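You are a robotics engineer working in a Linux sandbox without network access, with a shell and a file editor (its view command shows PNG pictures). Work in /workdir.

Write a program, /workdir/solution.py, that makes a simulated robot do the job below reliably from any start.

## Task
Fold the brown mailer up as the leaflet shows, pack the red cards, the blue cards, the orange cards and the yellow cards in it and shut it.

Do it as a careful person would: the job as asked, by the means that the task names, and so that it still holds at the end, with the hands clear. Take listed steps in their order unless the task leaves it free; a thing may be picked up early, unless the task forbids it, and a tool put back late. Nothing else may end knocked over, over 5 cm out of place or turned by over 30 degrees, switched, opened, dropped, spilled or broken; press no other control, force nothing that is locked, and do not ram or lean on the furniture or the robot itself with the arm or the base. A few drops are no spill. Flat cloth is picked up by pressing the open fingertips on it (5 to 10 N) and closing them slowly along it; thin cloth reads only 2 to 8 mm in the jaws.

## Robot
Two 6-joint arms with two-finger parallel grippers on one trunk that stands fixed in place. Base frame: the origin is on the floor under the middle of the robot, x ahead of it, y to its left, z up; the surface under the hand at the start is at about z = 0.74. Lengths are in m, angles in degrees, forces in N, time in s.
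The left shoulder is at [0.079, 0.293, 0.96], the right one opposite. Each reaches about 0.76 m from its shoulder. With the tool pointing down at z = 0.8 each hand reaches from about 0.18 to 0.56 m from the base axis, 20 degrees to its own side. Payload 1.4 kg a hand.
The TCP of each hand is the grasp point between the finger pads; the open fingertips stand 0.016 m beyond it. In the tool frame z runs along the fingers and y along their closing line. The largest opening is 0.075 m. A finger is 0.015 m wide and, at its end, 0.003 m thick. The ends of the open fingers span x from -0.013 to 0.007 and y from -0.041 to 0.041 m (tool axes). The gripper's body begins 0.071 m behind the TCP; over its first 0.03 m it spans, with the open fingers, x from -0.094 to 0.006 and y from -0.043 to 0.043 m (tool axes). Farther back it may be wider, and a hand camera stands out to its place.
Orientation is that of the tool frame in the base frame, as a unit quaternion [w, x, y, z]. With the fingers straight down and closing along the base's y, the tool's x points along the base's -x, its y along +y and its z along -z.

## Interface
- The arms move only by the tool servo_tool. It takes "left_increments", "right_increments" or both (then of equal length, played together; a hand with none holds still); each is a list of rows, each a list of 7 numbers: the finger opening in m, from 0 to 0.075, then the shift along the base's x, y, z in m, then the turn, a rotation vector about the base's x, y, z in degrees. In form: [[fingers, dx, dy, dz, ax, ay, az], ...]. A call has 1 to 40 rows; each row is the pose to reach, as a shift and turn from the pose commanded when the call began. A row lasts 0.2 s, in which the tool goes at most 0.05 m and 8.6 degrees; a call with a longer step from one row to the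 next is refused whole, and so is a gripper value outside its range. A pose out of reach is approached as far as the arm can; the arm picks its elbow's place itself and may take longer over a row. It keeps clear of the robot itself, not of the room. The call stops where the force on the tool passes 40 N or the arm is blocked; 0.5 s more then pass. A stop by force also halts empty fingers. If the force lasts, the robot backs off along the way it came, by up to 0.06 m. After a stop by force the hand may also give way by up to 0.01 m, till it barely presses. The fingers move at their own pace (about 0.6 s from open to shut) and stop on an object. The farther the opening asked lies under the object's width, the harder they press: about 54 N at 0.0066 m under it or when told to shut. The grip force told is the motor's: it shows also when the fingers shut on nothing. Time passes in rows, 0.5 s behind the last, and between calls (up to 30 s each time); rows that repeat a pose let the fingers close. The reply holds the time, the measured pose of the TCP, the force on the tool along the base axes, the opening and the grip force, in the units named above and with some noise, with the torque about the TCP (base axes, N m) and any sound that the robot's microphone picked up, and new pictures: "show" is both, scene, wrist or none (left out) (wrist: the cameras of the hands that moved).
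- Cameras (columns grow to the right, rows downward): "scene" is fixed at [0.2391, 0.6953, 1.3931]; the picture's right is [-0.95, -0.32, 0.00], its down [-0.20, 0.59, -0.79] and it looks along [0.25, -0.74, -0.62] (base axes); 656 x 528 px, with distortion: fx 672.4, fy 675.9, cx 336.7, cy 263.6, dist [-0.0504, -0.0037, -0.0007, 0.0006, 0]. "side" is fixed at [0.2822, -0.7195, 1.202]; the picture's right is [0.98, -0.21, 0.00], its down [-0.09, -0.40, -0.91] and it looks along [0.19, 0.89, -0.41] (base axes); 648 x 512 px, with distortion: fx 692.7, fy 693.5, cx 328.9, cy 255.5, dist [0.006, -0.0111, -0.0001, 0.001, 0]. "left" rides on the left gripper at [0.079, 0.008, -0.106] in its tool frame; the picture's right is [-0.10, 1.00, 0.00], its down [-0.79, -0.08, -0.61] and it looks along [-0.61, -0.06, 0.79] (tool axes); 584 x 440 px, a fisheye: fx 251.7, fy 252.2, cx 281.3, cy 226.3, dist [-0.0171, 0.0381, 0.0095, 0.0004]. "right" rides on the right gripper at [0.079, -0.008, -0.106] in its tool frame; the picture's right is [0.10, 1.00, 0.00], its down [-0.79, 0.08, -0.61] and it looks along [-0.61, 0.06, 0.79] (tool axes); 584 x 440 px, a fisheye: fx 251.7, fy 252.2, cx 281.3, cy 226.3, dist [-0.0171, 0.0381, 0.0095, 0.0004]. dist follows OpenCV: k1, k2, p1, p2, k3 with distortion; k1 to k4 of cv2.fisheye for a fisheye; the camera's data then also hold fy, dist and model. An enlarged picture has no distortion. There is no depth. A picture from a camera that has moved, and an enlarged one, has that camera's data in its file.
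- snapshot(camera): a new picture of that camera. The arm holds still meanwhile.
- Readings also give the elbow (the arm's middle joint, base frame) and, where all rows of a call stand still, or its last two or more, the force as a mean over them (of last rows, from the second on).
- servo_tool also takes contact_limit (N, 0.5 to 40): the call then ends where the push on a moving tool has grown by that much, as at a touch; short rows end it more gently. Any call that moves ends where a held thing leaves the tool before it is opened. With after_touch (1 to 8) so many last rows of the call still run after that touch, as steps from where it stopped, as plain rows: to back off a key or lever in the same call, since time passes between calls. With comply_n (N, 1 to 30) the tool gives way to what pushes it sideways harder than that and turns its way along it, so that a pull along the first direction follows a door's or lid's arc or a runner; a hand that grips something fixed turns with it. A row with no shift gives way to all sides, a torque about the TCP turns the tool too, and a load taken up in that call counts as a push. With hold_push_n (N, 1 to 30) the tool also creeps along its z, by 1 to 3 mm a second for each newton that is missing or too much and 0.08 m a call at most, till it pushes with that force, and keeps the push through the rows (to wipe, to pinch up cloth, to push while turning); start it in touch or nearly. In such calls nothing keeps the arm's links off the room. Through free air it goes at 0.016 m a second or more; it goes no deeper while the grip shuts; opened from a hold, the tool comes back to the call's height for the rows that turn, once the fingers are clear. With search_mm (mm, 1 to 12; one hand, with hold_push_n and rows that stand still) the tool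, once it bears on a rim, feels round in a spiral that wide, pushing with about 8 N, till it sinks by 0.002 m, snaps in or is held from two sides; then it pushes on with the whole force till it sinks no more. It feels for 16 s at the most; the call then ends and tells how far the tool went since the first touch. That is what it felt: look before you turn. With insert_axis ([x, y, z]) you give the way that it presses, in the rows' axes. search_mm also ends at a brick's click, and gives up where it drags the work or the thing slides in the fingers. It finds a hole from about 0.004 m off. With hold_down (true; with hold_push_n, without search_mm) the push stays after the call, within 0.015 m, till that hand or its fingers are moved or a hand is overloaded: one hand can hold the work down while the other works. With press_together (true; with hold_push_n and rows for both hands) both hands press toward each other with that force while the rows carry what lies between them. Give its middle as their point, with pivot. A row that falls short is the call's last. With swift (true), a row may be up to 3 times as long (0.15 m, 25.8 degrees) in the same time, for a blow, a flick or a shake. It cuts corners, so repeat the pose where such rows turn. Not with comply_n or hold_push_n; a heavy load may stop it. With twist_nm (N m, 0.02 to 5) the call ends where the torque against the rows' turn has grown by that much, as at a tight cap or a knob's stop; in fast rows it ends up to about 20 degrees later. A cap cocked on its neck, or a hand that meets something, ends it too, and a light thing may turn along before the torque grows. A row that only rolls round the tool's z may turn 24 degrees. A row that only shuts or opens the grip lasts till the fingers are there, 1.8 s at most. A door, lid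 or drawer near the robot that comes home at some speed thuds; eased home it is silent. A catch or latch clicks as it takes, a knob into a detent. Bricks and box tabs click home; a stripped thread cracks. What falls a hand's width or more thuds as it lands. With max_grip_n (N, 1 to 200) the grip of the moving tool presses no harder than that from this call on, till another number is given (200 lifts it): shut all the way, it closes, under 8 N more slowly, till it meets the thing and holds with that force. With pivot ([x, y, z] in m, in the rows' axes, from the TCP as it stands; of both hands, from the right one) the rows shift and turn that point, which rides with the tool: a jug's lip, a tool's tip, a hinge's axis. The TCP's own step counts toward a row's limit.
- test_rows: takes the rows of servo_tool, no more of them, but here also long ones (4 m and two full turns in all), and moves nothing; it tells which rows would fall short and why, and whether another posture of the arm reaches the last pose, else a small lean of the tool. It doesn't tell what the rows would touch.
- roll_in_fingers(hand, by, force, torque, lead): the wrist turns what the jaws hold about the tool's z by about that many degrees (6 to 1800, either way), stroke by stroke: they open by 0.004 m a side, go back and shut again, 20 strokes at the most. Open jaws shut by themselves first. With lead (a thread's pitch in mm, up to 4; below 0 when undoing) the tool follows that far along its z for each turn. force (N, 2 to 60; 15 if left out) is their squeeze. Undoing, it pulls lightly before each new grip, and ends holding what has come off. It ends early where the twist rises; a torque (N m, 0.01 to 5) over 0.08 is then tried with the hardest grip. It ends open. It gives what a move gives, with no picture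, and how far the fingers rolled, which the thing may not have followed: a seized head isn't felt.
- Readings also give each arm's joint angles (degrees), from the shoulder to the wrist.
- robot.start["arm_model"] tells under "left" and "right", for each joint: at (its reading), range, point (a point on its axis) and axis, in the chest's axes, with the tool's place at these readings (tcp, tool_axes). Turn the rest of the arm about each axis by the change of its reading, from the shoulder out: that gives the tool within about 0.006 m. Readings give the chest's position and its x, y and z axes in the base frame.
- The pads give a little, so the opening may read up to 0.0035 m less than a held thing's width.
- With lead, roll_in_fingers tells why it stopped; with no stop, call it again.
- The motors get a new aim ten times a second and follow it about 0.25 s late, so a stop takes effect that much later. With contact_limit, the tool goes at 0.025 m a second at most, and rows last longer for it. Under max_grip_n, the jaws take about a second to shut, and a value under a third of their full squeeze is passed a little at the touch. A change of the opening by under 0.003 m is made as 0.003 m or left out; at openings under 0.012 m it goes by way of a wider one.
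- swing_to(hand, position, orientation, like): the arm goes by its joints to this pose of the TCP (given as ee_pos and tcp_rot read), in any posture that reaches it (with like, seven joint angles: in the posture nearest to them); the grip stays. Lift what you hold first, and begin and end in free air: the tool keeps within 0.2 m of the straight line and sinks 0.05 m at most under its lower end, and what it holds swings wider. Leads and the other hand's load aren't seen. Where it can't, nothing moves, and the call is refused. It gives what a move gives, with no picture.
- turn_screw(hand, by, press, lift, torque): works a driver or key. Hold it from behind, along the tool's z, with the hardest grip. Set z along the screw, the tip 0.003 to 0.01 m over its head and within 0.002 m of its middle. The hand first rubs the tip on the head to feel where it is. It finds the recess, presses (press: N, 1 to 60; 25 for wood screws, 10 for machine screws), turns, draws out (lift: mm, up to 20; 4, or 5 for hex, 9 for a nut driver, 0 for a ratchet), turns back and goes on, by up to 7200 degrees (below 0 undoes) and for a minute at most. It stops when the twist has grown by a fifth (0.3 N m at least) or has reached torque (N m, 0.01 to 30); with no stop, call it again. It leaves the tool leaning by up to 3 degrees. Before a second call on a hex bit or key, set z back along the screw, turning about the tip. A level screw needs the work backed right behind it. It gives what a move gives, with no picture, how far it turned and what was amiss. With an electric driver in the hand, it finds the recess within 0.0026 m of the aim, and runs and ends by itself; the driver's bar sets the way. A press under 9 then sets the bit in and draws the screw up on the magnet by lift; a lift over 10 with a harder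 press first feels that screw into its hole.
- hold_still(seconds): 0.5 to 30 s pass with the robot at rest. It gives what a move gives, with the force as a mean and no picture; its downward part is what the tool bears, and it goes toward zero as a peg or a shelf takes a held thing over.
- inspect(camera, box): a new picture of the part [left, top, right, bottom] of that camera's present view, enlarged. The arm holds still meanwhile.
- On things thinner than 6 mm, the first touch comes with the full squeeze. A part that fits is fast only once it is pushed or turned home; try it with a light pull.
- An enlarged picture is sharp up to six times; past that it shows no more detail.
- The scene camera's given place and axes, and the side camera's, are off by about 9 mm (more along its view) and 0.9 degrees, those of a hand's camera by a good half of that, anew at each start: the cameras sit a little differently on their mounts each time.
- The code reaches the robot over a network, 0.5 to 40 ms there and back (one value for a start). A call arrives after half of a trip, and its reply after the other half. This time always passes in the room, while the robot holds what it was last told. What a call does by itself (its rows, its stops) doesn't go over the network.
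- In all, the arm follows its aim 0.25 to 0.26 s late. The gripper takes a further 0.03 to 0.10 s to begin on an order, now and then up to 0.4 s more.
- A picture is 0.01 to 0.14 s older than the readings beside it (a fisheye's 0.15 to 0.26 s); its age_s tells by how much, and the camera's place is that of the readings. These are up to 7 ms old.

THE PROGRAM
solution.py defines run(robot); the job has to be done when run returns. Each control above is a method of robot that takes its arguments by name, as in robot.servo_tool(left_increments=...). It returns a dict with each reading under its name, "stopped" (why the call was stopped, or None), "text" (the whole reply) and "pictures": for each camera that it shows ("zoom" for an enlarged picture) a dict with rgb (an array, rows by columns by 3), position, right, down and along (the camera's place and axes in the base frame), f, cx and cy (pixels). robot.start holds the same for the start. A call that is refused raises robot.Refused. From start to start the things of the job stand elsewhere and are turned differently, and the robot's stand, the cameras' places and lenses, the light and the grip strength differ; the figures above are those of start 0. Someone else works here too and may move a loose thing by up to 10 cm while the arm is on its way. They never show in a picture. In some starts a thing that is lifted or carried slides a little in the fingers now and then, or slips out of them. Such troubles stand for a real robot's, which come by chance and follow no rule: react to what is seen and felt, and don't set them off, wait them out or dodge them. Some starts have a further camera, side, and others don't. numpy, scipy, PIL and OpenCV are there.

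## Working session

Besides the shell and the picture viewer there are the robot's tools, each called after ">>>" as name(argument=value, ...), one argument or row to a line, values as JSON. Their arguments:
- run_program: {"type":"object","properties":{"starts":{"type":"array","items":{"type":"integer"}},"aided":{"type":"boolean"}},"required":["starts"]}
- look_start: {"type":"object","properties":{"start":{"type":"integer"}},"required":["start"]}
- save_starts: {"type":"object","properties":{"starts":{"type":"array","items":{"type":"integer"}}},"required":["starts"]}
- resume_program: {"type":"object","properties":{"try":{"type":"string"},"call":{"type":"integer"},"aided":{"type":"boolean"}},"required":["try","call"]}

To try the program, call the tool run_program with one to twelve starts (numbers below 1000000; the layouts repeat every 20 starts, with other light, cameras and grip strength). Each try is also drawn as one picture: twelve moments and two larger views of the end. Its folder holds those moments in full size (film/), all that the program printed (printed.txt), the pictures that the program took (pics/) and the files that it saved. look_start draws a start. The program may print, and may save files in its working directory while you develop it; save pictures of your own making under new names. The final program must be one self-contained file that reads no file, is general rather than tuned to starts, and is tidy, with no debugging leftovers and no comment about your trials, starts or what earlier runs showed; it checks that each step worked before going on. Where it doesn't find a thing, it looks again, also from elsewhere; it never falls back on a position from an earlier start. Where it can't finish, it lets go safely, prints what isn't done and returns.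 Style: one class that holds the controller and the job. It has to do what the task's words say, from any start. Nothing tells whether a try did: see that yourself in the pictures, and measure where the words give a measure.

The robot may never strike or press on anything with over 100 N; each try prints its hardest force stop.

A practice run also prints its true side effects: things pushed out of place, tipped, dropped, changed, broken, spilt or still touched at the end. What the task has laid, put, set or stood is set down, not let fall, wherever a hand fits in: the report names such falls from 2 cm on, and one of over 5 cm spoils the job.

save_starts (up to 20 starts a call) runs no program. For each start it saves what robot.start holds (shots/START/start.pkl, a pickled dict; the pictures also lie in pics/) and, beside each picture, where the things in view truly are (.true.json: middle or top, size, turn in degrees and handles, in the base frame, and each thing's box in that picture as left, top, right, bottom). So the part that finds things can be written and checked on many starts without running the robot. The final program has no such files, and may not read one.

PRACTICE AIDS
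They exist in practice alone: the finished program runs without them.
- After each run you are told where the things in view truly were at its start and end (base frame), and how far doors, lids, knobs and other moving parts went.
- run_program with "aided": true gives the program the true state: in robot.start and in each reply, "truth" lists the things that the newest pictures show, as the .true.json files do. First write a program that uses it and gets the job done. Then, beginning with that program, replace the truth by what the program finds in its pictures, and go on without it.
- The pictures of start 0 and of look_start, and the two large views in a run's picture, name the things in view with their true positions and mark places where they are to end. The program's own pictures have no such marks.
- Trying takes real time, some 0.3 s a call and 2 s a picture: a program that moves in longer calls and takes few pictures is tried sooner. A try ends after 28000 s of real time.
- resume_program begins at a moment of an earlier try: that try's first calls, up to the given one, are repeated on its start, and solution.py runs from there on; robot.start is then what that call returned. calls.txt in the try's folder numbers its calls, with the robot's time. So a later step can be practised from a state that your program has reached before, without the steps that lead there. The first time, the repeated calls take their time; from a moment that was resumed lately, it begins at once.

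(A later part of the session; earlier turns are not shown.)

```bash
cd /workdir && cat src/10_arm.py src/90_dev.py
```

```text
class MailerPacker:
    def __init__(self, robot):
        self.robot = robot
        self.reading = robot.start
        self.arm = {s: self.load_arm(s) for s in HAND}
        self.trim = {s: np.zeros(12) for s in HAND}
        self.aim = {s: self.read_pose(s) for s in HAND}
        self.goal = {s: Way(self.tool(s), 1000 * self.reading[HAND[s] + '_grip_width'], np.zeros(3)) for s in HAND}
        self.drive = {s: (self.joints(s), 0) for s in HAND}
        self.box = np.eye(4)
        self.angles = {}
        self.heard = []

    # ---- Kinematics ----

    def load_arm(self, s):
        start = self.robot.start
        model = start['arm_model'][HAND[s]]
        chest = pose(np.array(start['chest axes']).T, 1000 * np.array(start['chest position']))
        axes = Rotation.from_matrix(np.array(model['tool_axes']).T).as_matrix()
        return dict(at=np.radians(model['at'])[JOINTS], range=np.radians(model['range'])[JOINTS],
                    point=apply(chest, 1000 * np.array(model['point'])[JOINTS]),
                    axis=np.array([unit(model['axis'][i]) for i in JOINTS]) @ chest[:3, :3].T,
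                    tool=chest @ pose(axes, 1000 * np.array(model['tcp'])))

    def chain(self, s, q):
        """The tool's pose, and a point on and the axis of each joint."""
        arm, T, points, axes = self.arm[s], np.eye(4), [], []
        for point, axis, angle in zip(arm['point'], arm['axis'], q - arm['at']):
            points.append(T[:3, :3] @ point + T[:3, 3])
            axes.append(T[:3, :3] @ axis)
            T = T @ hinge(axis, point, angle)
        return T @ arm['tool'], np.array(points), np.array(axes)

    def solve(self, s, target, q):
        """The joint angles near q that put the tool at the target, and whether they do."""
        q = np.array(q, float)
        for _ in range(50):
            T, points, axes = self.chain(s, q)
            error = np.r_[(target[:3, 3] - T[:3, 3]) / 1000, rotvec(target[:3, :3] @ T[:3, :3].T)]
            if np.abs(error).max() < 2e-5:
                break
            J = np.vstack([np.cross(axes, T[:3, 3] - points).T / 1000, axes.T])
            step = np.linalg.solve(J.T @ J + 1e-5 * np.eye(6), J.T @ error)
            q += step * min(1, 0.4 / np.abs(step).max())
        return q, np.abs(error).max() < 1e-3

    def weight_torque(self, s, q):
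        T, P, axes = self.chain(s, q)
        centres = np.array([P[1], *(P[1:5] + P[2:6]) / 2, apply(T, [-35, 0, -100])])
        arms = np.array([LINK_WEIGHT[i:] @ (centres[i:] - P[i]) for i in range(6)]) / 1000
        return axes[:, 1] * arms[:, 0] - axes[:, 0] * arms[:, 1]

    def slack(self, s, q):
        """How far the joints truly lie from their readings."""
        return self.trim[s][:6] + (DRIVE_GIVE + self.trim[s][6:]) * self.weight_torque(s, q)

    def read_pose(self, s):
        w, x, y, z = self.reading[HAND[s] + '_tcp_rot']
        return pose(Rotation.from_quat([x, y, z, w]).as_matrix(), 1000 * np.array(self.reading[HAND[s] + '_ee_pos']))

    def joints(self, s):
        return self.solve(s, self.read_pose(s), np.radians(self.reading[HAND[s] + '_joint angles'])[JOINTS])[0]

    def tool(self, s):
        q = self.joints(s)
        return self.chain(s, q + self.slack(s, q))[0]

    def tip(self, s, point=TIP):
        return apply(inv(self.box) @ self.tool(s), point)

    def load(self, s):
        """The force with which the fingertips push, from how far the joints trail their aims."""
        q = self.joints(s)
        T, points, axes = self.chain(s, q)
        levers = np.cross(axes, apply(T, TIP) - points) / 1000
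        weights = 1 / np.array([3, 3, 3, 1, 1, 1])
        torque = (self.solve(s, self.aim[s], q)[0] - self.drive[s][1] - q) / SERVO_GIVE
        return self.box[:3, :3].T @ np.linalg.lstsq(levers * weights[:, None], torque * weights, rcond=None)[0]

    def opening(self, s):
        return 1000 * self.reading[HAND[s] + '_grip_width']

    # ---- Motion ----

    def way(self, place, R, grip=0.0, point=TIP, push=(0, 0, 0)):
        """The tool's `point` at a place in the mailer's frame, pushing with a force in N."""
        return Way(self.box @ pose(R, place - R @ point), grip, self.box[:3, :3] @ push)

    def shifted(self, way, shift=(0, 0, 0), grip=None, push=(0, 0, 0)):
        R = self.box[:3, :3]
        return Way(pose(way.pose[:3, :3], way.pose[:3, 3] + R @ shift), way.grip if grip is None else grip, R @ push, way.at)

    def command(self, s, way, q):
        """The pose to ask for so that the soft arm reaches the way point and pushes as it says."""
        q, _ = self.solve(s, way.pose, q)
        T, points, axes = self.chain(s, q)
        torque = np.cross(axes, apply(T, way.at) - points) @ way.push / 1000
        wanted = q - self.slack(s, q) + (SERVO_GIVE + DRIVE_GIVE) * torque
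        last, lead = self.drive[s]
        self.drive[s] = wanted, np.clip(lead + 2 * (wanted - last), -JOINT_LAG, JOINT_LAG)
        return self.chain(s, sum(self.drive[s]))[0], q

    def move(self, paths, speed=120.0, rest=0, **options):
        """Runs the hands' way points side by side at a speed in mm/s; tells whether all were reached."""
        paths = {s: [self.goal[s]] + (p if isinstance(p, list) else [p]) for s, p in paths.items()}
        rows = {s: [] for s in paths}
        q = {s: self.joints(s) for s in paths}
        for i in range(1, max(map(len, paths.values()))):
            legs = {s: (p[min(i - 1, len(p) - 1)], p[min(i, len(p) - 1)]) for s, p in paths.items()}
            count = max(self.row_count(a, b, speed) for a, b in legs.values())
            for s, (a, b) in legs.items():
                for t in np.arange(1, count + 1) / count:
                    way = Way(blend(a.pose, b.pose, t), *(x + t * (y - x) for x, y in zip(a[1:], b[1:])))
                    aim, q[s] = self.command(s, way, q[s])
                    rows[s].append((aim, way.grip))
        for s in paths:
            rows[s] += rows[s][-1:] * rest
            self.goal[s] = paths[s][-1]
        return self.play(rows, options)

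    def settle(self, s, within=1.0):
        """In free air: takes out what the hand lies off its way point."""
        for _ in range(3):
            if np.linalg.norm(self.tip(s) - self.place(self.goal[s])) < within:
                break
            self.drive[s] = self.joints(s), self.drive[s][1]
            self.aim[s] = self.chain(s, sum(self.drive[s]))[0]
            self.move({s: self.goal[s]}, rest=1)

    @staticmethod
    def row_count(a, b, speed):
        shift = np.linalg.norm(b.pose[:3, 3] - a.pose[:3, 3]) + 2 * np.linalg.norm(b.push - a.push)
        angle = np.degrees(np.linalg.norm(rotvec(b.pose[:3, :3] @ a.pose[:3, :3].T)))
        return max(1, int(np.ceil(max(5 * shift / speed, angle / min(7, speed / 8), 1.5 * abs(b.grip - a.grip) / speed))))

    def play(self, rows, options):
        while any(rows.values()):
            rows, increments = self.limit_steps(rows), {}
            for s, path in rows.items():
                start, part = self.aim[s], path[:40]
                increments[HAND[s] + '_increments'] = [
                    np.r_[np.clip(grip, 0, 75) / 1000, (T[:3, 3] - start[:3, 3]) / 1000,
                          np.degrees(rotvec(T[:3, :3] @ start[:3, :3].T))].tolist() for T, grip in part]
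                self.aim[s] = part[-1][0]
            self.reading = self.robot.servo_tool(**increments, **options)
            text, done = self.reading['text'], 40
            self.heard += [line for line in text.split('\n') if 'click' in line]
            if self.reading['stopped'] or 'short by' in text:
                idle = {s: self.aim[s] for s in HAND if s not in rows and self.reading['stopped']}
                self.aim.update({s: self.read_pose(s) for s in (*rows, *idle)})
                slip = re.search(r'row (\d+).*left the tool', text)
                if not slip:
                    self.goal.update({s: Way(self.tool(s), self.goal[s].grip, np.zeros(3)) for s in (*rows, *idle)})
                    return False
                done = max(1, int(slip[1])) - 1
                rows.update({s: [(T, self.goal[s].grip)] * len(rows[-s]) for s, T in idle.items()})
            rows = {s: path[done:] for s, path in rows.items()}
        return True

    def limit_steps(self, rows):
        """Splits the rows that are longer than the robot takes."""
        last, split = {s: self.aim[s] for s in rows}, {s: [] for s in rows}
        for row in zip(*rows.values()):
            steps = [inv(last[s]) @ T for s, (T, _) in zip(rows, row)]
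            count = int(max(max(np.linalg.norm(D[:3, 3]) / 45, np.linalg.norm(rotvec(D[:3, :3])) / 0.14) for D in steps)) + 1
            for s, (T, grip) in zip(rows, row):
                split[s] += [(blend(last[s], T, (i + 1) / count), grip) for i in range(count)]
                last[s] = T
        return split

    def against(self, angles, panel, spot, R, grip=0.0, finger=(1, -1), gap=0.0):
        """The way point with the fingertip behind a spot of a panel's outer face, as deep as lets the
        finger just touch the panel."""
        T = panel_poses(angles)[panel]
        point = TIP + V * np.mean(finger) * grip / 2
        points = (finger_points(grip, finger) - point) @ R.T @ T[:3, :3] + [*spot, 0]
        depth = points[inside(PANELS[panel].outline, points), 2].max(initial=0)
        return self.way(apply(T, [*spot, -HALF - depth - gap]), R, grip, point)


import pickle, json, time, os
np.set_printoptions(precision=1, suppress=True, linewidth=170)
MOCK = False
CFG = json.load(open('/workdir/src/cfg.json'))
NAMES = {'front wall': 'front', 'back wall': 'back', 'lid': 'lid', 'tuck flap': 'flap', 'lid flap': 'flap', 'flap': 'flap'}
for _s in HAND:
    for _a, _b in (('back ear', 'back ear'), ('front ear', 'front ear'), ('outer wall', 'outer'), ('wall top', 'top'), ('inner wall', 'inner'), ('lid wing', 'wing')):
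        NAMES[HAND[_s] + ' ' + _a] = (_b, _s)
def short(n): return n if isinstance(n, str) else ''.join(w[0] for w in n[0].split()) + 'LR'[n[1] < 0]
class Proxy:
    def __init__(s, robot): s._r = robot; s.n = 0; s.start = robot.start; s.Refused = robot.Refused
    def __getattr__(s, name):
        f = getattr(s._r, name)
        def g(**kw):
            s.n += 1; r = f(**kw)
            odd = [l for l in r['text'].split('\n') if name == 'servo_tool' and not l.startswith(('t:', 'left_', 'right_', 'chest', 'left joints allow', 'right joints allow', 'stops so far'))]
            if odd: print('NOTE', s.n, [o[:230] for o in odd])
            if name == 'hold_still' and hasattr(s, 'job'): s.job.reading = r
            return r
        return g
class Dev(MailerPacker):
    def dev_hook(self, *a): pass
    def note(self, *a): print(*[np.round(x, 1) if isinstance(x, (float, np.ndarray)) else x for x in a])
    def zoom(self, cam, half=190, at=(30, 0, 45)):
        p = self.first['pictures'][cam]
        C = pose(np.stack([p['right'], p['down'], p['along']], 1), 1000 * np.array(p['position']))
        P = apply(inv(C) @ self.box, at); u = P[:2] / P[2] * p['f'] + [p['cx'], p['cy']]; r = half * p['f'] / P[2]; h, w = p['rgb'].shape[:2]
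        out = self.robot.inspect(camera=cam, box=[int(max(0, u[0] - r)), int(max(0, u[1] - r * .8)), int(min(w, u[0] + r)), int(min(h, u[1] + r * .8))])
        if not MOCK: cv2.imwrite('z%d.jpg' % self.robot.n, out['pictures']['zoom']['rgb'][..., ::-1])
        return out
    def peek(self, tag, half=230, at=(50, 0, 45), cams=('scene', 'side')):
        if MOCK: return
        A, seen = {}, {}
        for cam in cams:
            if cam not in self.first['pictures']: continue
            for t in self.zoom(cam, half, at).get('truth') or []:
                seen[t['name']] = t
                if 'now' in t: A[NAMES.get(t['name'][13:], t['name'])] = t['now']
        self.fresh = A; self.true_angles = {**getattr(self, 'true_angles', {}), **A}; self.seen = {**getattr(self, 'seen', {}), **seen}
        m = seen.get('brown mailer'); where = ''
        if m:
            self.true_box = self.box_of(seen); D = inv(self.box) @ self.true_box @ self.gauge
            where = 'off %s %.1f tilt %s' % (D[:3, 3], np.degrees(rotvec(D[:3, :3])[2]), m['tilt'])
        print('#%d t%.0f %s:' % (self.robot.n, self.reading['t'], tag), ' '.join('%s %.0f' % (short(k), v) for k, v in sorted(A.items(), key=lambda kv: short(kv[0])) if abs(v) > 0.7), where)
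    def measure(self, name, quiet=False):
        if MOCK: return self.angles.get(name, 45)
        c = apply(panel_poses({**self.true_angles, **self.angles})[name], [*PANELS[name].outline.mean(0), 0])
        for cam in ('side', 'scene'):
            if cam not in self.first['pictures']: continue
            A = {NAMES.get(t['name'][13:], t['name']): t['now'] for t in self.zoom(cam, 70, c).get('truth') or [] if 'now' in t}
            self.true_angles.update(A)
            if name in A:
                if not quiet: print('   ', short(name), A[name], end=' ')
                return A[name]
        print('    (%s unseen)' % short(name), end=' '); self.true_angles[name] = self.angles.get(name, 0)
        return self.true_angles[name]
    def box_of(self, seen):
        m = seen['brown mailer']; P, Q = [[0, 0]], [m['centre'][:2]]
        for n, t in seen.items():
            k = NAMES.get(n[13:])
            if k and 'pivot' in t:
                pn = PANELS[k]; T = panel_poses(self.true_angles)[pn.parent]
                if pn.parent == 'base' or (pn.parent in ('back', ) and abs(self.true_angles.get('back', 0)) < 1 and k == 'lid') or k[0] == 'top': P.append(apply(T, pn.point)[:2]); Q.append(t['pivot'][:2])
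        P, Q = np.array(P, float), 1000 * np.array(Q); yaw = np.radians(m['yaw'] + 90)
        if len(P) > 2:
            p, q = P - P.mean(0), Q - Q.mean(0); y2 = np.arctan2((p[:, 0] * q[:, 1] - p[:, 1] * q[:, 0]).sum(), (p * q).sum()); yaw += np.clip(y2 - yaw, -0.009, 0.009)
        R = rot(yaw * W); return pose(R, [*(Q.mean(0) - R[:2, :2] @ P.mean(0)), 741.5])
    def locate(self, tag='locate'):
        if MOCK: return
        self.peek(tag)
        for k in ('front', 'back', 'lid', 'flap'):
            if k not in self.fresh and abs(self.angles.get(k, 0)) > 2: self.measure(k)
        self.box = self.true_box @ self.gauge; self.angles = dict(self.true_angles)
    def checkpoint(self, name):
        if MOCK: return
        pickle.dump(({k: ({s: tuple(w) for s, w in v.items()} if k == 'goal' else v) for k, v in self.__dict__.items() if k not in ('robot', 'dev_hook')}, self.robot.n), open('ck_%s.pkl' % name, 'wb'))
        print('== checkpoint', name, 'call', self.robot.n)
def run(robot):
    robot = Proxy(robot)
    if CFG.get('resume'):
        job = Dev.__new__(Dev); d, robot.n = pickle.load(open('/workdir/runs/%s/ck_%s.pkl' % tuple(CFG['resume']), 'rb')); job.__dict__.update(d); job.robot = robot; job.reading = robot.start; job.goal = {s: Way(*w) for s, w in job.goal.items()}
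        if not hasattr(job, 'drive'): job.drive = {s: (job.joints(s), 0) for s in HAND}
    else:
        job = Dev(robot); job.first = robot.start; job.true_angles = {}
        if CFG.get('cal'):
            K = pickle.load(open('/workdir/dev/cal.pkl', 'rb'))[CFG['cal']]
            job.trim = {s: K[HAND[s]][:12] for s in HAND}; job.box = K['M'].copy(); job.box[:3, 3] *= 1000
            job.goal = {s: job.goal[s]._replace(pose=job.tool(s)) for s in HAND}
            job.gauge = inv(job.box_of({t['name']: t for t in robot.start['truth']})) @ job.box
        else:
            job.box = job.box_of({t['name']: t for t in robot.start['truth']}); job.gauge = np.eye(4)
    env = dict(globals(), j=job); robot.job = job
    for i, step in enumerate(CFG['steps']):
        if step.startswith('@'): job.checkpoint(step[1:])
        else: exec(step, env)
```

```bash
cd /workdir && cat src/30_fold.py
```

```text
    # ---- Holding ----

    def place(self, way):
        return apply(inv(self.box) @ way.pose, TIP)

    def route(self, s, way, height, wide=None):
        """Way points that rise to a height, go round the mailer that wide, and come down to the way point."""
        ways = [self.shifted(w, max(0, height - self.place(w)[2]) * W) for w in (self.goal[s], way)]
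        if wide:
            ways[1:1] = [self.shifted(w, max(0, wide - s * self.place(w)[1]) * s * V) for w in ways]
        return ways + [way]

    def hold_down(self, s, spot, R, span=0, slant=20, force=20.0):
        way = self.way([*spot, HALF], R, span, CORNER)
        self.move({s: self.route(s, self.shifted(way, 16 * W - slant * U), 75) + [self.shifted(way, 9 * W)]})
        self.move({s: [way, self.shifted(way, push=-force * W)]}, speed=60)

    def lift_off(self, s, slant=12):
        here = self.shifted(self.goal[s])
        self.move({s: [here, here, self.shifted(here, 12 * W)]}, speed=80)
        above = self.shifted(here, 75 * W - slant * U)
        self.move({s: [self.shifted(here, 18 * W - slant * U), above, self.shifted(above, max(0, 130 - s * self.place(here)[1]) * s * V)]})

    def park(self, *hands, height=85):
        self.move({s: self.route(s, self.way((-10, s * 235, 110), lean(s, 20, 15)), height, 200) for s in hands})

    # ---- Creasing ----

    def pinch_up(self, s, edge, inward, R, length, force, angle=32):
        """Raises a flat panel with one hand: one fingertip presses on the card beyond the crease while
        the other squeezes the panel's edge and rolls it up. Tells whether the edge stayed on the pad."""
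        across, axis = V * np.sign(inward @ R[:, 1]), np.cross(W, inward)
        foot = edge + (length + 74) / 2 * inward + HALF * W

        def reach(a):
            return foot - edge - length * ((1 - cos(a)) * inward + sin(a) * W) + HALF * W

        def at(a, grip, push=0.0, more=0):
            d = reach(a)
            roll = np.degrees(np.arctan2(-d[2], d @ inward)) + more
            span = 75 if grip == 75 else np.linalg.norm(d)
            way = self.way(foot, turn(axis, roll) @ R, grip, CORNER + across * span / 2, -push * W)
            return way._replace(at=CORNER + across * span / 5)

        self.move({s: self.route(s, self.shifted(at(0, 75), 10 * W), 0 if self.goal[s].grip == 75 else 75)})
        self.move({s: [at(0, 75), at(0, 75, force)]}, speed=50, rest=1)
        self.move({s: at(0, 20, force)}, speed=400, rest=7, max_grip_n=0.6 * force)
        first = self.opening(s)
        if first > length:
            self.move({s: [at(a, 20, force, 5) for a in np.linspace(0, angle, 5)[1:]]}, speed=50, rest=1)
        held = first > length and self.opening(s) > length - 6
        self.note('pinch', first, self.opening(s), self.tip(s, CORNER - across * self.opening(s) / 2)[2])
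        self.move({s: self.goal[s]._replace(grip=75)}, speed=400, rest=3, max_grip_n=200)
        loose = self.shifted(self.goal[s])
        self.move({s: [loose, self.shifted(loose, 12 * W - 6 * inward), self.shifted(at(0, 75), 40 * W - 8 * inward)]}, speed=80)
        return held

    def pad_arc(self, crease, inward, R, length, angles, push=0.0, bite=13):
        """Way points of a finger pad that folds a panel: first by its edge, then by its face."""
        pad = TIP - V * 20 * np.sign(inward @ R[:, 1])
        slope = np.degrees(np.arcsin(inward @ R[:, 2]))
        ways = []
        for a in angles:
            along, normal = sin(a) * W - cos(a) * inward, -sin(a) * inward - cos(a) * W
            reach = bite * (sin(slope) * inward - cos(slope) * W if a < 90 - slope else -along)
            place = crease + length * along + HALF * normal + reach
            force = push * np.interp(a, [12, 40], [0, 1])
            ways.append(self.way(place + max(0, 2 - place[2]) * W, R, 40, pad, -force * normal))
        return ways

    def fold_over(self, s, line, inward, length, R, hold, most, push, dwell=0):
        """Gets a pad under a panel's raised edge and folds the panel over while the other hand holds."""
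        arc = self.pad_arc(line, inward, R, length, np.linspace(12, most, 15), push)
        self.move({s: self.route(s, self.shifted(arc[0], 25 * W - 18 * inward), 45) + [self.shifted(arc[0], 4 * W - 10 * inward)]}, speed=90)
        self.hold_down(-s, *hold)
        self.move({s: [self.shifted(arc[0], -6 * inward)] + arc}, speed=50, rest=3)
        self.peek('pressed')
        self.dwell(dwell)
        back = self.pad_arc(line, inward, R, length, np.linspace(most, 60, 7))
        self.move({s: back + [self.shifted(back[-1], 48 * W - 8 * inward)]}, speed=80)
        self.lift_off(-s)

    def dwell(self, seconds):
        """Card that is held folded springs back less."""
        for _ in range(round(seconds / 30)):
            self.reading = self.robot.hold_still(seconds=30)

    def make_room(self, s):
        """Takes the other hand out to its own side."""
        other = self.goal[-s]
        rise, shift = max(0, 85 - self.place(other)[2]) * W, max(0, 190 + s * self.place(other)[1]) * -s * V
        self.move({-s: [self.shifted(other, rise), self.shifted(other, rise + shift)]})

    def lift_panel(self, s, *pinch):
        self.make_room(s)
        for _ in range(5):
            if self.pinch_up(s, *pinch):
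                return
            self.locate('slipped')
        raise Setback('a panel could not be lifted off the table')

    def crease_wing(self, s):
        self.lift_panel(s, np.array([200, s * 130, 0]), -s * V, lean(s, 0, 33), 48, 20)
        self.locate('pinched')
        self.fold_over(s, np.array([200, s * 82, 0]), -s * V, 48, lean(s, 20, 33), ((185, -s * 26), lean(-s, 22, 25)), 160, 4.5, 30)
        self.angles['wing', s] = 90
        self.peek('wing')

    def lift_side(self, s):
        self.lift_panel(s, np.array([0, s * 213.2, 0]), -s * V, lean(s, 0, 15), 59, 20, 36)
        self.angles['inner', s] = 9
        self.park(s)

    def crease_front_wall(self, s):
        self.lift_panel(s, np.array([-121.7, s * 40, 0]), U, lean(s, 0, 20, 90), 57.7, 26, 36)
        self.locate('pinched')
        self.fold_over(s, np.array([-64, s * 22, 0]), U, 57.7, lean(s, -18, 38, 90), ((23, -s * 30), lean(-s, -2, 36, 90), 0, 0, 25), 152, 7, 30)
        self.angles['front'] = 86
        self.peek('front wall')

    def slide(self, target):
        """Draws the blank over the table with a fingertip on each side wall."""
        def spot(s, box, height=0.0, push=(0, 0, 0)):
            R, u = lean(s, 0, 4, 80), np.clip(285 - apply(self.box, s * 135 * V)[0], 10, 50)
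            return Way(pose(R, apply(box, (u, s * 135, HALF + height)) - R @ TIP), 0, np.array(push, float))

        press = -12 * W
        self.move({s: self.route(s, spot(s, self.box, 9), 75) for s in HAND})
        self.move({s: [spot(s, self.box), spot(s, self.box, 0, press)] for s in HAND}, speed=40, rest=1)
        drag = {s: press + 6 * unit((spot(s, target).pose - spot(s, self.box).pose)[:3, 3] + 1e-6) for s in HAND}
        self.move({s: [spot(s, blend(self.box, target, t), 0, drag[s]) for t in np.linspace(0, 1, 5)] for s in HAND}, speed=60, rest=1)
        self.move({s: [spot(s, target, 0, press), spot(s, target), spot(s, target, 75)] for s in HAND}, speed=80)
        self.box = target

    def sweep(self, crease, angle, panel, spot, R, push=0.0, gap=0.0, grip=0.0, finger=(1, -1), sideways=False):
        """The way point that pushes a panel with a crease at that angle."""
        shape = {**self.angles, crease: angle}
        way = self.against(shape, panel, spot, R, grip, finger, gap)
        normal, z = panel_poses(shape)[panel][:3, 2], R[:, 2]
        if sideways:
            normal = normal + 0.7 * max(0, -z @ normal) / z[1] * V
        return self.shifted(way, push=push * normal)

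    def above_table(self, way, height=1.5):
        low = apply(inv(self.box) @ way.pose, finger_points(way.grip))[:, 2].min()
        return way._replace(pose=self.shifted(way, max(0, height - HALF - low) * W).pose)

    def crease_flap(self, s, most=110, dwell=30):
        self.lift_panel(s, np.array([298, s * 40, 0]), -U, lean(s, 0, 38, 90), 51.4, 24, 36)
        self.angles['flap'] = 14
        self.locate('pinched')
        self.stroke_flap(s, most, dwell)

    def stroke_flap(self, s, most=176, dwell=60):
        def at(a, push=0.0, gap=0.0):
            spot = np.interp(a, [60, 150], [284, 281]), s * np.interp(a, [15, 50, 150], [65, 58, 52])
            R, grip = lean(s, np.interp(a, [60, 130], [56, 45]), 18), np.interp(a, [100, 140], [40, 0])
            return self.above_table(self.sweep('flap', a, 'flap', spot, R, push, gap, grip, (s,), True))

        first = self.angles['flap']
        start = at(first, gap=1)
        self.move({s: self.route(s, self.shifted(start, 22 * s * V + 5 * W), 75, 130)})
        self.hold_down(-s, (160, s * 15), lean(-s, 28, 28), force=24)
        self.move({s: [start] + [at(a, np.interp(a - first, [0, 25], [0, 6.5])) for a in np.linspace(first, most, 16)]}, speed=50, rest=3)
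        self.peek('pressed', at=(200, 0, 20))
        self.dwell(dwell)
        back = [at(a) for a in np.linspace(most, 45, 7)]
        self.move({s: back + [self.shifted(back[-1], 50 * s * V + 50 * W)]}, speed=80)
        self.angles['flap'] = 62
        self.lift_off(-s)
        self.peek('flap', at=(200, 0, 20))

    def crease_back_wall(self, s, station, most=144):
        """Takes the lid by a wing and carries it over the base, nearly level: that folds the back wall
        forward and the lid back, out of the hands' way. Then draws the blank to the station."""
        def at(a, pitch, grip=0.0, force=0.0, height=19.5):
            lid = panel_poses({'back': a, 'lid': pitch - a})['lid']
            way = self.way(apply(lid, (148, s * 82, height)), lid[:3, :3] @ lean(s), grip, np.zeros(3), force * (cos(a) * W - sin(a) * U))
            return way._replace(at=apply(inv(way.pose) @ self.box @ lid, (105, s * (82 - 35 * sin(a)), 0)))

        R = lean(-s, 12, 34, 90)
        self.move({s: self.route(s, at(0, 0, 40, height=78), 62) + [at(0, 0, 40)]})
        self.hold_down(-s, (-22, -s * 21), R, slant=0, force=26)
        self.move({s: at(0, 0)}, speed=60, rest=4)
        self.note('wing grip', self.opening(s))
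        arc = np.linspace(0, most, 10)[1:]
        force = np.interp(arc, [30, 70], [9.5, 7.3])
        self.move({s: [at(a, a / 12, 0, f) for a, f in zip(arc, force)],
                   -s: [self.shifted(self.goal[-s], push=0.85 * f * sin(a) * U - 26 * W) for a, f in zip(arc, force)]}, speed=60, rest=2)
        self.peek('z')
        self.dwell(30)
        self.move({s: [at(a, 12) for a in np.linspace(most, 92, 5)], -s: self.shifted(self.goal[-s], push=-18 * W)}, speed=60, rest=2)
        self.lift_off(-s, slant=0)
        self.make_room(s)
        self.angles.update(back=88, lid=-75)
        self.peek('back')
        self.box = station
        self.move({s: at(92, 12)}, speed=70, rest=2)
        self.move({s: at(92, 12, 30)}, speed=100, rest=2)
        self.move({s: at(92, 12, 30, height=75)})
        self.peek('back wall')

    def crease_ear(self, s, end, most=138, dwell=30):
        """Folds an ear in past the right angle; `end` is 1 at the back and -1 at the front."""
        name = ('back ear' if end > 0 else 'front ear', s)

        def at(a, push=0.0, gap=0.0):
            R = lean(s, 52, 32) if end > 0 else lean(s, np.interp(a, [100, 140], [-12, 0]), 38, 90)
            return self.sweep(name, a, name, (end * 87, s * 135), R, push, gap)

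        first = self.angles.get(name, 0)
        start = at(first, gap=12)
        self.move({s: self.route(s, self.shifted(start, 30 * s * V + 25 * W), 85, 175) + [start]})
        self.move({s: [at(a, np.interp(a - first, [0, 30], [0, 1.8])) for a in np.linspace(first, most, 12)]}, speed=50, rest=3)
        self.peek('pressed')
        self.dwell(dwell)
        back = [at(a) for a in np.linspace(most, 65, 6)]
        self.move({s: back + [self.shifted(back[-1], 45 * s * V + 25 * W)]}, speed=80)
        self.angles[name] = 82
        self.peek('ear')

    def hold_base(self, s):
        self.hold_down(s, (-14, s * 34), lean(s, 0, 28, 84), slant=0, force=18)

    def hold_ear(self, s):
        """Takes a back ear and presses it onto the base, which sets the back wall upright."""
        ear, first = ('back ear', s), self.angles['back']

        def at(a, grip=0.0, down=0.0):
            place = apply(panel_poses({**self.angles, 'back': a})[ear], (92, s * 130, 0))
            return self.way(place, turn(V, 90 - a) @ lean(s, 0, 32, 90 - self.angles[ear]), grip, TIP, -down * W)

        self.move({s: self.route(s, self.shifted(at(first, 36), 42 * W), 90)})
        self.settle(s)
        self.move({s: at(first, 36)}, speed=80)
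        self.move({s: at(first)}, speed=60, rest=3)
        self.move({s: [at(a, 0, 5) for a in np.linspace(first, 90, 4)] + [at(90, 0, 16)]}, speed=50)
        self.angles['back'] = 90
        self.note('ear grip', self.opening(s))

    def roll_side(self, s):
        """The near hand raises a side wall against the ears and bends its inner half over them. The
        other hand pinches it flat, and the near hand presses the tabs into their slots."""
        inner = ('inner', s)

        def behind(outer, top, inward=0.0, down=0.0, gap=0.0):
            shape = {('outer', s): outer, ('top', s): top, inner: self.angles[inner] + min(outer, 5)}
            spot = np.interp(outer, [30, 90], [0, 30]), s * np.interp(outer, [0, 30, 70], [208, 196, 175])
            R = lean(s, np.interp(outer, [20, 80], [44, 59]), np.interp(outer, [20, 80], [24, 8]))
            way = self.above_table(self.against(shape, inner, spot, R, np.interp(outer, [60, 90], [0, 48]), (-s,), gap))
            return self.shifted(way, push=-s * inward * V - down * W)

        def on_top(down):
            return self.way((32, s * 78, 56), lean(s, 61, 9), 42, TIP - s * V * 21, -down * W)._replace(at=TIP - s * V * 21 - 12 * W)

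        def astride(v, w, down=0.0, gap=0.0):
            grip = 94.8 - v + gap
            return self.way((-16, s * v, w), lean(s, 0, 34), grip, TIP - s * V * grip / 2, -down * W)

        def show(tag):
            self.note(self.tip(s, TIP - s * V * self.opening(s) / 2), self.load(s), self.tip(-s, TIP - s * V * self.opening(-s) / 2), self.opening(-s), self.heard)
            self.peek(tag, half=130, at=(0, s * 60, 50))

        self.move({s: self.route(s, self.shifted(behind(0, 0, gap=2), 22 * s * V + 6 * W), 85, 200)})
        rise = [behind(a, min(a, 6), min(a / 8, 2.3) * sin(a), -min(a / 8, 2.3) * cos(a)) for a in np.linspace(0, 90, 10)]
        self.move({s: [behind(0, 0, gap=2)] + rise}, speed=50)
        self.move({s: [behind(90, *stage) for stage in ((15, 6, 3), (30, 4.5, 6.5), (50, 2, 8.5), (70, 0.8, 9))] + [on_top(9)]}, speed=40, rest=1)
        show('over')
        self.checkpoint('over')
        loose = self.shifted(self.goal[-s])
        free = loose._replace(grip=30) if self.place(loose)[2] > 10 else loose
        rise = (85 - self.place(loose)[2]) * W
        self.move({-s: [loose, loose, free, free, self.shifted(free, 15 * W), self.shifted(free, rise), astride(20, 85, gap=-30), astride(62, 76, gap=10)]}, speed=80)
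        show('above')
        self.settle(-s)
        self.move({-s: [astride(62, 50, 1, 8), astride(63, 38, 5, 3), astride(65, 24, 4, 1), astride(68, 9, 3, 1)],
                   s: [on_top(9), on_top(9), on_top(4), on_top(1)]}, speed=40)
        show('down')
        self.move({-s: [astride(76, 8, 1), astride(85.8, 8)._replace(grip=0)]}, speed=30, rest=4)
        show('pinched')
        self.move({-s: self.goal[-s]}, rest=2, max_grip_n=4)
        for force in (12, 18, 22, 25, 28):
            self.move({s: on_top(force)}, speed=40, rest=3)
            show('press %d' % force)
            if self.heard:
                break
        else:
            self.move({-s: self.goal[-s]._replace(grip=12)}, rest=4)
            show('eased')
        self.release_side(s)

    def release_side(self, s):
        free = self.shifted(self.goal[-s], grip=30 if self.heard else 60)
        self.move({-s: free, s: self.shifted(self.goal[s], push=-6 * W)}, speed=100, rest=3, max_grip_n=200)
        self.move({-s: [self.shifted(free, 70 * W - 16 * U), self.shifted(free, 75 * W - 16 * U - 120 * s * V)]}, speed=80)
        loose = self.shifted(self.goal[s])
        self.move({s: [loose, loose, self.shifted(loose, 9 * W + 8 * s * V), self.shifted(loose, 25 * W + 70 * s * V)]}, speed=80)
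        self.angles.update({('outer', s): 90, ('top', s): 90, ('inner', s): 90})
        latched, self.heard = self.heard, []
        self.park(LEFT, RIGHT)
        self.peek('side')
        if not latched and not MOCK:
            raise Setback('no click')

    def wall_grip(self, s, ahead, grip, rise=0.0, down=0.0):
        return self.way((-27 - rise / 4, s * 90, 42 + rise), lean(s, 0, ahead), grip, TIP, -down * W)

    def carry_box(self, s, station):
        self.move({s: self.route(s, self.wall_grip(s, 25, 30, 35), 85) + [self.wall_grip(s, 25, 30)]})
        self.move({s: self.wall_grip(s, 25, 0)}, speed=80, rest=3)
        self.box = station
        self.move({s: self.wall_grip(s, 25, 0)}, speed=60, rest=2)
        self.move({s: self.wall_grip(s, 25, 30)}, speed=80, rest=2)

    def lid_push(self, s, a, push=0.0, gap=0.0):
        spot = np.interp(a, [-30, 10], [208, 225]), s * np.interp(a, [-20, 30], [62, 30])
        return self.sweep('lid', a, 'lid', spot, lean(s, np.interp(a, [0, 30, 70], [58, 50, 35]), 12), push, gap)

    def raise_lid(self, s, most=28):
        """One hand holds a side wall while the other swings the lid up and past upright."""
        first = self.angles['lid']
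        start, free, held = self.lid_push(s, first, gap=8), self.wall_grip(-s, 52, 30), self.wall_grip(-s, 52, 0)
        self.move({-s: free, s: self.route(s, self.shifted(start, 50 * s * V), 85, 170) + [start]})
        self.move({-s: [held, held, self.shifted(held, push=-8 * W)]}, speed=80, rest=2)
        self.move({s: [self.lid_push(s, a, np.interp(a - first, [0, 20], [0, 2.3])) for a in np.linspace(first, most, 14)]}, speed=60, rest=1)
        self.peek('raised', half=150, at=(0, 0, 80))
        self.move({s: [self.lid_push(s, most), self.lid_push(s, -10)]}, speed=80)
        self.move({-s: [held, free, free, self.shifted(free, 26 * W - 24 * U), self.shifted(free, 34 * W - 24 * U - 60 * s * V)]}, speed=80)
        self.angles['lid'] = 3

    def hold_wall(self, s, force=20):
        way = self.way((5, s * 91, 59.8), lean(s, 32, 10), 0, CORNER + s * 2.5 * V)
        self.move({s: [self.shifted(way, 20 * W + 50 * s * V), self.shifted(way, 7 * W)]}, speed=80, rest=1)
        self.settle(s)
        self.move({s: [way, self.shifted(way, push=-force * W)]}, speed=40, rest=1)

    def bend_lid(self, s, most=76):
        self.move({s: [self.lid_push(s, a, np.interp(a, [0, 20], [0, 2.3])) for a in np.linspace(0, most, 8)]}, speed=60, rest=1)
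        self.peek('bent', half=150, at=(0, 0, 80))
        self.dwell(30)
        back = [self.lid_push(s, a) for a in np.linspace(most, 22, 5)]
        self.move({s: back + [self.shifted(back[-1], 50 * W + 60 * s * V)]}, speed=80)
        self.angles['lid'] = 0.654 * most - 8

    def ridge_grip(self, s, lid, flap, grip, out, pressing=True):
        """The way point with one fingertip on the lid and the other on the flap, astride their crease."""
        poses = panel_poses({**self.angles, 'lid': lid, 'flap': flap})
        (along, _, up), (down, _, front) = -poses['lid'][:3, :3].T, poses['flap'][:3, :3].T * [[1], [1], [-1]]
        R = lean(s, out, 28, 90)
        span = grip * R[:, 1] * np.sign(R[0, 1])
        behind, below = np.linalg.lstsq(np.c_[along, -down], span + HALF * (front - up), rcond=None)[0]
        on_flap = min(220, 4.5 * max(0, flap - self.angles['flap'])) / below
        on_lid = (min(234, 6 * max(0, lid - self.angles['lid'])) - on_flap * (below + 124.3 * cos(flap))) / (124.3 - behind)
        place = apply(poses['lid'], (246.6, 0, 0)) + behind * along + HALF * up - span / 2
        return self.way(place, R, grip, CORNER, -pressing * (on_flap * front + on_lid * up))

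    def shut_lid(self, s, flap=112):
        def show(tag):
            self.note(self.tip(s, CORNER), self.place(self.goal[s]), self.load(s), self.heard)
            self.peek(tag, half=130, at=(0, 0, 80))

        lid, rest = self.angles['lid'], self.angles['flap']
        start = self.ridge_grip(s, lid, rest, 48, 5)
        self.move({s: self.route(s, self.shifted(start, 25 * W), 175)})
        self.move({s: [start, self.ridge_grip(s, 50, (rest + flap) / 2, 45, -5), self.ridge_grip(s, 55, flap, 42, -12)]}, speed=40, rest=2)
        show('bent in')
        self.move({s: [self.ridge_grip(s, a, flap, 42, -15) for a in (62, 67, 72)]}, speed=40, rest=2)
        show('entered')
        self.checkpoint('entered')

        def on_lid(a, force, grip=66, out=8):
            R = lean(s, out, 28, 90)
            lid = panel_poses({**self.angles, 'lid': a})['lid']
            return self.way(apply(lid, (206, 0, -HALF)), R, grip, CORNER + V * np.sign(R[0, 1]) * grip / 2, force * lid[:3, 2])

        self.move({s: on_lid(72, 3, out=0)}, speed=40, rest=2)
        show('let go')
        for force in (5, 9, 14):
            self.move({s: on_lid(90, force)}, speed=40, rest=3)
            show('press %d' % force)
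        self.dwell(30)
        up = self.shifted(on_lid(90, 0), 80 * W + 20 * U)
        self.move({s: [on_lid(90, 0), up, self.shifted(up, 190 * s * V)]}, speed=60)
        self.angles['lid'] = 90
        self.peek('shut', half=150, at=(0, 0, 80))
        self.dwell(30)
        self.peek('later', half=150, at=(0, 0, 80))

    # ---- The job ----

    def crease_lid(self, y):
        self.slide(pose(np.eye(3), [275, y, 741.5]))
        self.locate()
        self.crease_flap(LEFT)
        for s in (RIGHT, LEFT):
            self.locate()
            self.crease_wing(s)
        self.locate()

    def crease_walls(self, y):
        self.crease_back_wall(LEFT, pose(np.eye(3), [395, y, 741.5]))
        self.locate()
        self.crease_front_wall(RIGHT)
        for s in (RIGHT, LEFT):
            self.locate()
            self.lift_side(s)

    def crease_ears(self):
        for s in (LEFT, RIGHT):
            self.locate()
            self.hold_base(-s)
            self.crease_ear(s, -1)
            self.crease_ear(s, 1)
            self.lift_off(-s, slant=0)
            self.park(LEFT, RIGHT)

    def build_side(self, s, first):
        self.locate()
        if first:
            self.hold_ear(-s)
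            self.peek('ear held')
        else:
            self.hold_base(-s)
        self.roll_side(s)
```

```bash
cd /workdir && cat dev/mock2.py; echo ------; cat tmp/v6.py; echo -----; cat tmp/v3.py; echo; ls tmp | head -100; ls shots/0 shots/0/pics
```

```text
"""usage: mock2.py start[,start..] [-v] ; dry-runs solution.py (dev build) without physics"""
import sys,io,contextlib,os,pickle,json
G={'__name__':'sol'}; exec(compile(open('/workdir/solution.py').read(),'solution.py','exec'),G); globals().update({k:v for k,v in G.items() if k!='__name__'})
G['DRIVE_GIVE'][:]=0; G['MOCK']=True
SP=np.array([(0,.09,0,-.118,.018),(0,.04,0,-.125,.007),(0,-.044,0,-.105,.028),(0,-.044,0,-.135,.028),(0,-.003,.038,-.085,.01),(0,-.003,-.038,-.085,.01),(0,-.078,.035,-.088,.01),(0,-.078,-.035,-.088,.01),(0,-.088,0,-.066,.01),(0,-.002,.02,-.06,.009),(0,-.002,-.02,-.06,.009),(0,-.003,0,.008,.007),(0,-.01,0,-.02,.013),(0,-.03,0,-.05,.02),(0,-.085,0,-.11,.013),
 (1,0,0,-.03,.028),(2,.04,0,-.07,.028),(2,.07,0,-.07,.03),(2,.04,0,-.03,.028),(2,0,0,0,.036),(3,0,0,-.06,.03),(3,0,0,-.12,.03),(3,0,0,-.18,.03)])*[1,1000,1000,1000,1000]
def frame(z,x):
    z=unit(z); x=np.asarray(x,float); x=unit(x-z*(x@z)); return np.stack([x,np.cross(z,x),z],1)
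def spheres(k,s,q,g=0):
    T,P,Ax=k.chain(s,q)
    if s<0: Ax=Ax*np.array([1,1,1,1,-1,-1])[:,None]
    F=[T,pose(frame(-Ax[5],-Ax[4]),P[5]),pose(frame(np.cross(Ax[4],Ax[3]),Ax[4]),P[3]),pose(frame(P[3]-P[2],Ax[3]),P[3])]
    return np.array([apply(F[int(p[0])],p[1:4]+np.array([0,(np.sign(p[2]) if i in (9,10) else 0)*g/2,0])) for i,p in enumerate(SP)])
def d_body(c):
    dx=c[:,0]-157; dz=np.maximum(790-c[:,2],c[:,2]-852); d=np.hypot(np.maximum(dx,0),np.maximum(dz,0))+np.minimum(np.maximum(dx,dz),0)-SP[:,4]; return d.min(),int(d.argmin())
def d_arms(a,b):
    d=np.linalg.norm(a[:,None]-b,axis=-1)-SP[:,4,None]-SP[:,4]; return d.min(),tuple(map(int,np.unravel_index(d.argmin(),d.shape)))
def d_table(c):
    d=c[:,2]-SP[:,4]-740; d[11:13]=1000; return d.min(),int(d.argmin())
import functools
@functools.lru_cache(200)
def hand_points(g):
    """points with radii, tool frame"""
    F=finger_points(g).reshape(4,-1,7,3)[:,::3].reshape(-1,3)
    B=np.array([(x,y,z) for x in np.linspace(-94,6,9) for y in np.linspace(-41,41,8) for z in (-64,-74,-84) if abs(y)>40 or x in(-94,6) or z==-64])
    R=np.array([(x,k*(g/2+23),-60) for x in np.linspace(-92,3,8) for k in (1,-1)])
    P=np.vstack([F,B,R]); P=np.c_[P,np.zeros(len(P))]
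    return np.vstack([P,SP[[0,2,3,14],1:],[(x,0,-124,6) for x in range(0,90,10)],[(-44,0,z,30) for z in (-160,-185)]])
def poly_dist(outline,Q):
    a=outline; d=np.roll(outline,-1,0)-a; t=np.clip(((Q[:,None,:2]-a)*d).sum(-1)/((d*d).sum(-1)+1e-9),0,1)
    e=np.linalg.norm(Q[:,None,:2]-a-t[...,None]*d,axis=-1).min(1); e[inside(outline,Q)]=0
    return np.hypot(e,Q[:,2])-1.5
def clearance(T,g,angles,skip=(),tipfree=0):
    H=hand_points(round(g)); H=H[H[:,2]<16-tipfree+.01]; P=apply(T,H[:,:3]); best=(99,None)
    for n,X in panel_poses(angles).items():
        if n is None or n in skip or abs(X[2,2]-1)<1e-3 and abs(X[2,3])<1: continue
        Q=apply(inv(X),P); near=np.abs(Q[:,2])-H[:,3]<best[0]
        if not near.any(): continue
        d=poly_dist(PANELS[n].outline,Q[near])-H[near,3]; i=d.argmin()
        if d[i]<best[0]: best=(d[i],(n,tuple(H[near][i,:3].round().astype(int).tolist())))
    return best
def d_panels(job,T,g): return clearance(inv(job.box)@T,g,job.angles)
class Mock:
    class Refused(Exception): pass
    def __init__(m,start,tag=''):
        m.start=start; m.k=MailerPacker(m); m.q={s:m.k.joints(s) for s in HAND}; m.T={s:m.k.read_pose(s) for s in HAND}; m.g={s:start[HAND[s]+'_grip_width'] for s in HAND}; m.t=0; m.n=0; m.tag=tag; m.bad=[]; m.held={}
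    def reply(m):
        r=dict(stopped=None,text='t: 0',t=round(m.t,1),pictures=dict(m.start['pictures'],zoom=m.start['pictures']['scene']),truth=[])
        for s,h in HAND.items():
            T=m.T[s] if s not in m.held else m.held[s]; q=Rotation.from_matrix(T[:3,:3]).as_quat(); r[h+'_ee_pos']=(T[:3,3]/1000).tolist(); r[h+'_tcp_rot']=[q[3],*q[:3]]; r[h+'_wrist_force']=[0,0,0]; r[h+'_grip_width']=.066 if abs(m.g[s]-.02)<1e-6 else m.g[s]; r[h+'_finger_force']=0
            r[h+'_joint angles']=list(np.insert(np.degrees(m.q[s]),2,0))
        return r
    def servo_tool(m,**kw):
        m.n+=1; R={s:kw[h+'_increments'] for s,h in HAND.items() if h+'_increments' in kw}; T0=dict(m.T); worst={}
        def note(k,v,x):
            if k not in worst or v<worst[k][0]: worst[k]=(round(float(v)),x)
        f=sys._getframe()
        while f and f.f_code.co_name!='move': f=f.f_back
        job,speed=(f.f_locals['self'],f.f_locals['speed']) if f else (None,0)
        pushing={s:any(np.abs(w.push).max()>0 for w in f.f_locals['paths'][s]) for s in R} if f else {}
        for s in R:
            m.held.pop(s,None)
            if f and np.abs(job.goal[s].push).max()>0: m.held[s]=job.goal[s].pose
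        N=len(next(iter(R.values())))
        for i in range(N):
            m.t+=0.2
            for s,rows in R.items():
                r=rows[i]; m.g[s]=r[0]; m.T[s]=pose(rot(np.radians(r[4:]))@T0[s][:3,:3],T0[s][:3,3]+1000*np.array(r[1:4])); m.q[s],ok=m.k.solve(s,m.T[s],m.q[s]); lim=m.k.arm[s]['range']; mg=np.degrees(np.minimum(m.q[s]-lim[:,0],lim[:,1]-m.q[s]))
                mg[2]-=13
                if not ok or mg.min()<5: note('ik '+HAND[s],mg.min() if ok else -99,('%d/%d'%(i,N),'j%d'%(mg.argmin()+1)))
            c={s:spheres(m.k,s,m.q[s],1000*m.g[s]) for s in HAND}
            for s in R:
                for n,f in (('body',d_body),('table',d_table)):
                    d,j=f(c[s])
                    if d<(28 if n=='body' else -999 if pushing.get(s) else 5): note(n+' '+HAND[s],d,('%d/%d'%(i,N),j))
            for s in R:
                if speed>=100 and not pushing[s]:
                    d,j=d_panels(job,m.T[s],1000*m.g[s])
                    if d<4: note('card '+HAND[s],d,('%d/%d'%(i,N),j))
            d,j=d_arms(c[1],c[-1])
            for s,Th in m.held.items():
                if s not in R:
                    d2,j2=d_arms(spheres(m.k,s,m.k.solve(s,Th,m.q[s])[0],1000*m.g[s]),c[-s])
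                    if d2<d: d,j=d2,j2+('held',)
            if d<22: note('arms',d,('%d/%d'%(i,N),j))
        m.t+=0.5
        if worst:
            f=sys._getframe(); where=[]
            while f:
                if f.f_code.co_filename=='solution.py' and f.f_code.co_name not in('g','play','move','run'): where.append('%s:%d'%(f.f_code.co_name,f.f_lineno))
                f=f.f_back
            m.bad.append(worst); print('!!',m.tag,'call',m.n,where[::-1],worst,file=sys.stderr)
        return m.reply()
    def other(m,**kw): m.n+=1; return m.reply()
    snapshot=inspect=hold_still=test_rows=other
def load(n):
    import glob
    st=pickle.load(open('/workdir/shots/%d/start.pkl'%n,'rb')); T={}
    for f in glob.glob('/workdir/shots/%d/pics/*.true.json'%n):
        d=json.load(open(f))
        for t in (d if isinstance(d,list) else d.get('things',d)): T[t['name']]=t
    st['truth']=list(T.values()); return st
if __name__=='__main__':
    os.chdir('/workdir/tmp'); G['CFG'].pop('resume',None); G['CFG'].pop('cal',None); G['CFG']['steps']=G['CFG'].get('before',[])+G['CFG']['steps']
    for n in (range(20) if sys.argv[1]=='all' else map(int,sys.argv[1].split(','))):
        m=Mock(load(n),n)
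        with contextlib.redirect_stdout(io.StringIO()) as o: G['run'](m)
        if '-v' in sys.argv: print(o.getvalue())
    print('dry run done: %d calls %.0f s'%(m.n,m.t))
------
import sys,time; sys.argv=['x']; sys.path.insert(0,'/workdir/dev')
from mock2 import *
for n in range(20):
    st=load(n); T={t['name']:t for t in st['truth']}; M=T['brown mailer']; box=pose(turn(W,M['yaw']+90),[*1000*np.array(M['centre'][:2]),741.5]); row=''
    for cam in ('scene','side'):
        p=st['pictures'][cam]; v=View(p,materials(p['rgb']),camera_pose(p),(9,.9)); t0=time.time()
        b=find_shape([v],pose(np.eye(3),[330,0,741.5]),{},np.arange(-45,46,3),220); d=inv(box)@b; row+=' | %s %4.0f %4.0f %3.0f:'%(cam,d[0,3],d[1,3],np.degrees(rotvec(d[:3,:3])[2]))
        _,_,(v,)=refine([v],box,{},(.1,.1,.1),{},(16,12,8,6,4,3,2,2))
        for c in COLOURS:
            P=find_pack([v],c); t=T.get(c+' cards')
            if P is None or not t: row+='    --   '; continue
            row+=' %4.1f/%4.1f'%(np.linalg.norm(P[:2,3]-1000*np.array(t['centre'][:2])),(np.degrees(rotvec(P[:3,:3])[2])-t['yaw'])%180-90)
    print('%2d'%n,row,'%.1fs'%(time.time()-t0))
-----
exec(open('/workdir/tmp/v2.py').read().split('for st in res')[0])
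for st in res:
    D=pickle.load(open(f'/workdir/runs/004_start{st}/log.pkl','rb')); j=MailerPacker(types.SimpleNamespace(start=D['start'])); t=D['start']['truth'][0]
    M0=pose(turn(W,t['yaw']+90),[*1000*np.array(t['centre'][:2]),741.5]); F=[]; last={}
    for e in res[st]:
        if e['cam'] not in('left','right'): continue
        s=LEFT if e['cam']=='left' else RIGHT; j.reading=e['r']; q=j.joints(s); d=np.tanh((q-last.get(s,q))/0.02); last[s]=q
        if e['good']>150 and e['bad']<0.3*e['good']: F.append((s,q,d,j.weight_torque(s,q),inv(j.read_pose(s))@camera_pose(e['pic']),inv(e['X'])))
    def fit(sub,box6=0,base=0,link=0,back=0):
        one=np.r_[np.radians([1,1,1,2,2,2]),4,4,5,.5,.5,.5,base*np.r_[5,5,5,.3,.3,0],link*np.r_[3,3,3,3,3],back*np.radians([.1]*6)]; n=len(one)
        sp=np.r_[20,20,5*box6,.5*box6,.5*box6,3,one,one]
        def err(x,F):
            x=x*sp; M=nudged(M0,x[:6]); out=[]
            for s,q,d,g,mount,eye in F:
                y=x[6:6+n] if s>0 else x[6+n:]
                T,P,A=j.chain(s,q+y[:6]+DRIVE_GIVE*g+(B+y[23:29])*d); L=np.diff(P,axis=0); T[:3,3]+=y[18:23]@(L/(np.linalg.norm(L,axis=1)[:,None]+1e-6))
                O=pose(np.eye(3),P[0]); T=nudged(O,y[12:18])@inv(O)@T
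                T=nudged(T@mount,y[6:12])@inv(mount)
                E=inv(M@eye@inv(mount))@T; out.append(np.r_[E[:3,3],3*np.degrees(rotvec(E[:3,:3]))])
            return np.array(out)
        r=least_squares(lambda x:np.r_[err(x,sub).ravel()/0.5,x],np.zeros(len(sp)),loss='soft_l1',f_scale=2,max_nfev=8); x=r.x
        return x*sp,err(x,F),r.cost,n
    B=np.radians([-.12,0,0,0,0,0])
    for kw in (dict(),dict(box6=1),dict(base=1),dict(link=1),dict(box6=1,back=1),dict(box6=1,base=1,link=1,back=1)):
        x,e,c,n=fit(F,**kw); print(st,kw,'cost %.0f'%c,'rms',np.sqrt((e**2).mean(0)),'box',x[:6])
        if len(kw)==4:
            for y in (x[6:6+n],x[6+n:]): print('     base',y[12:17],'link',y[18:23],'back',np.degrees(y[23:]))

a1.pkl
before.txt
built.txt
busy.py
c1.py
c10.py
c11.py
c2.py
c3.py
c4.py
c5.py
c6.py
c7.py
c8.py
c9.py
ck_A.pkl
ck_B.pkl
ck_above.pkl
ck_astride.pkl
ck_back.pkl
ck_corner.pkl
ck_earheld.pkl
ck_ears.pkl
ck_flap.pkl
ck_flat.pkl
ck_front.pkl
ck_home.pkl
ck_inner.pkl
ck_lid.pkl
ck_over.pkl
ck_pressed.pkl
ck_right.pkl
ck_rolled.pkl
ck_slid.pkl
ck_up.pkl
ck_wings.pkl
col2.pkl
ears.txt
env.py
f1.py
f2.py
fing.pkl
fr.pkl
geo.py
id.pkl
k1.py
k2.py
lay.png
lay.py
lf.py
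lf2.py
log.pkl
m1.png
m2.png
mont.py
old_back.txt
pk.py
r1.png
r2.png
rect.py
v1.pkl
v1.py
v2.py
v3.py
v4.py
v5.py
v6.py
shots/0:
pics
start.pkl

shots/0/pics:
000_left.json
000_left.png
000_left.true.json
000_right.json
000_right.png
000_right.true.json
000_scene.json
000_scene.png
000_scene.true.json
000_side.json
000_side.png
000_side.true.json
```

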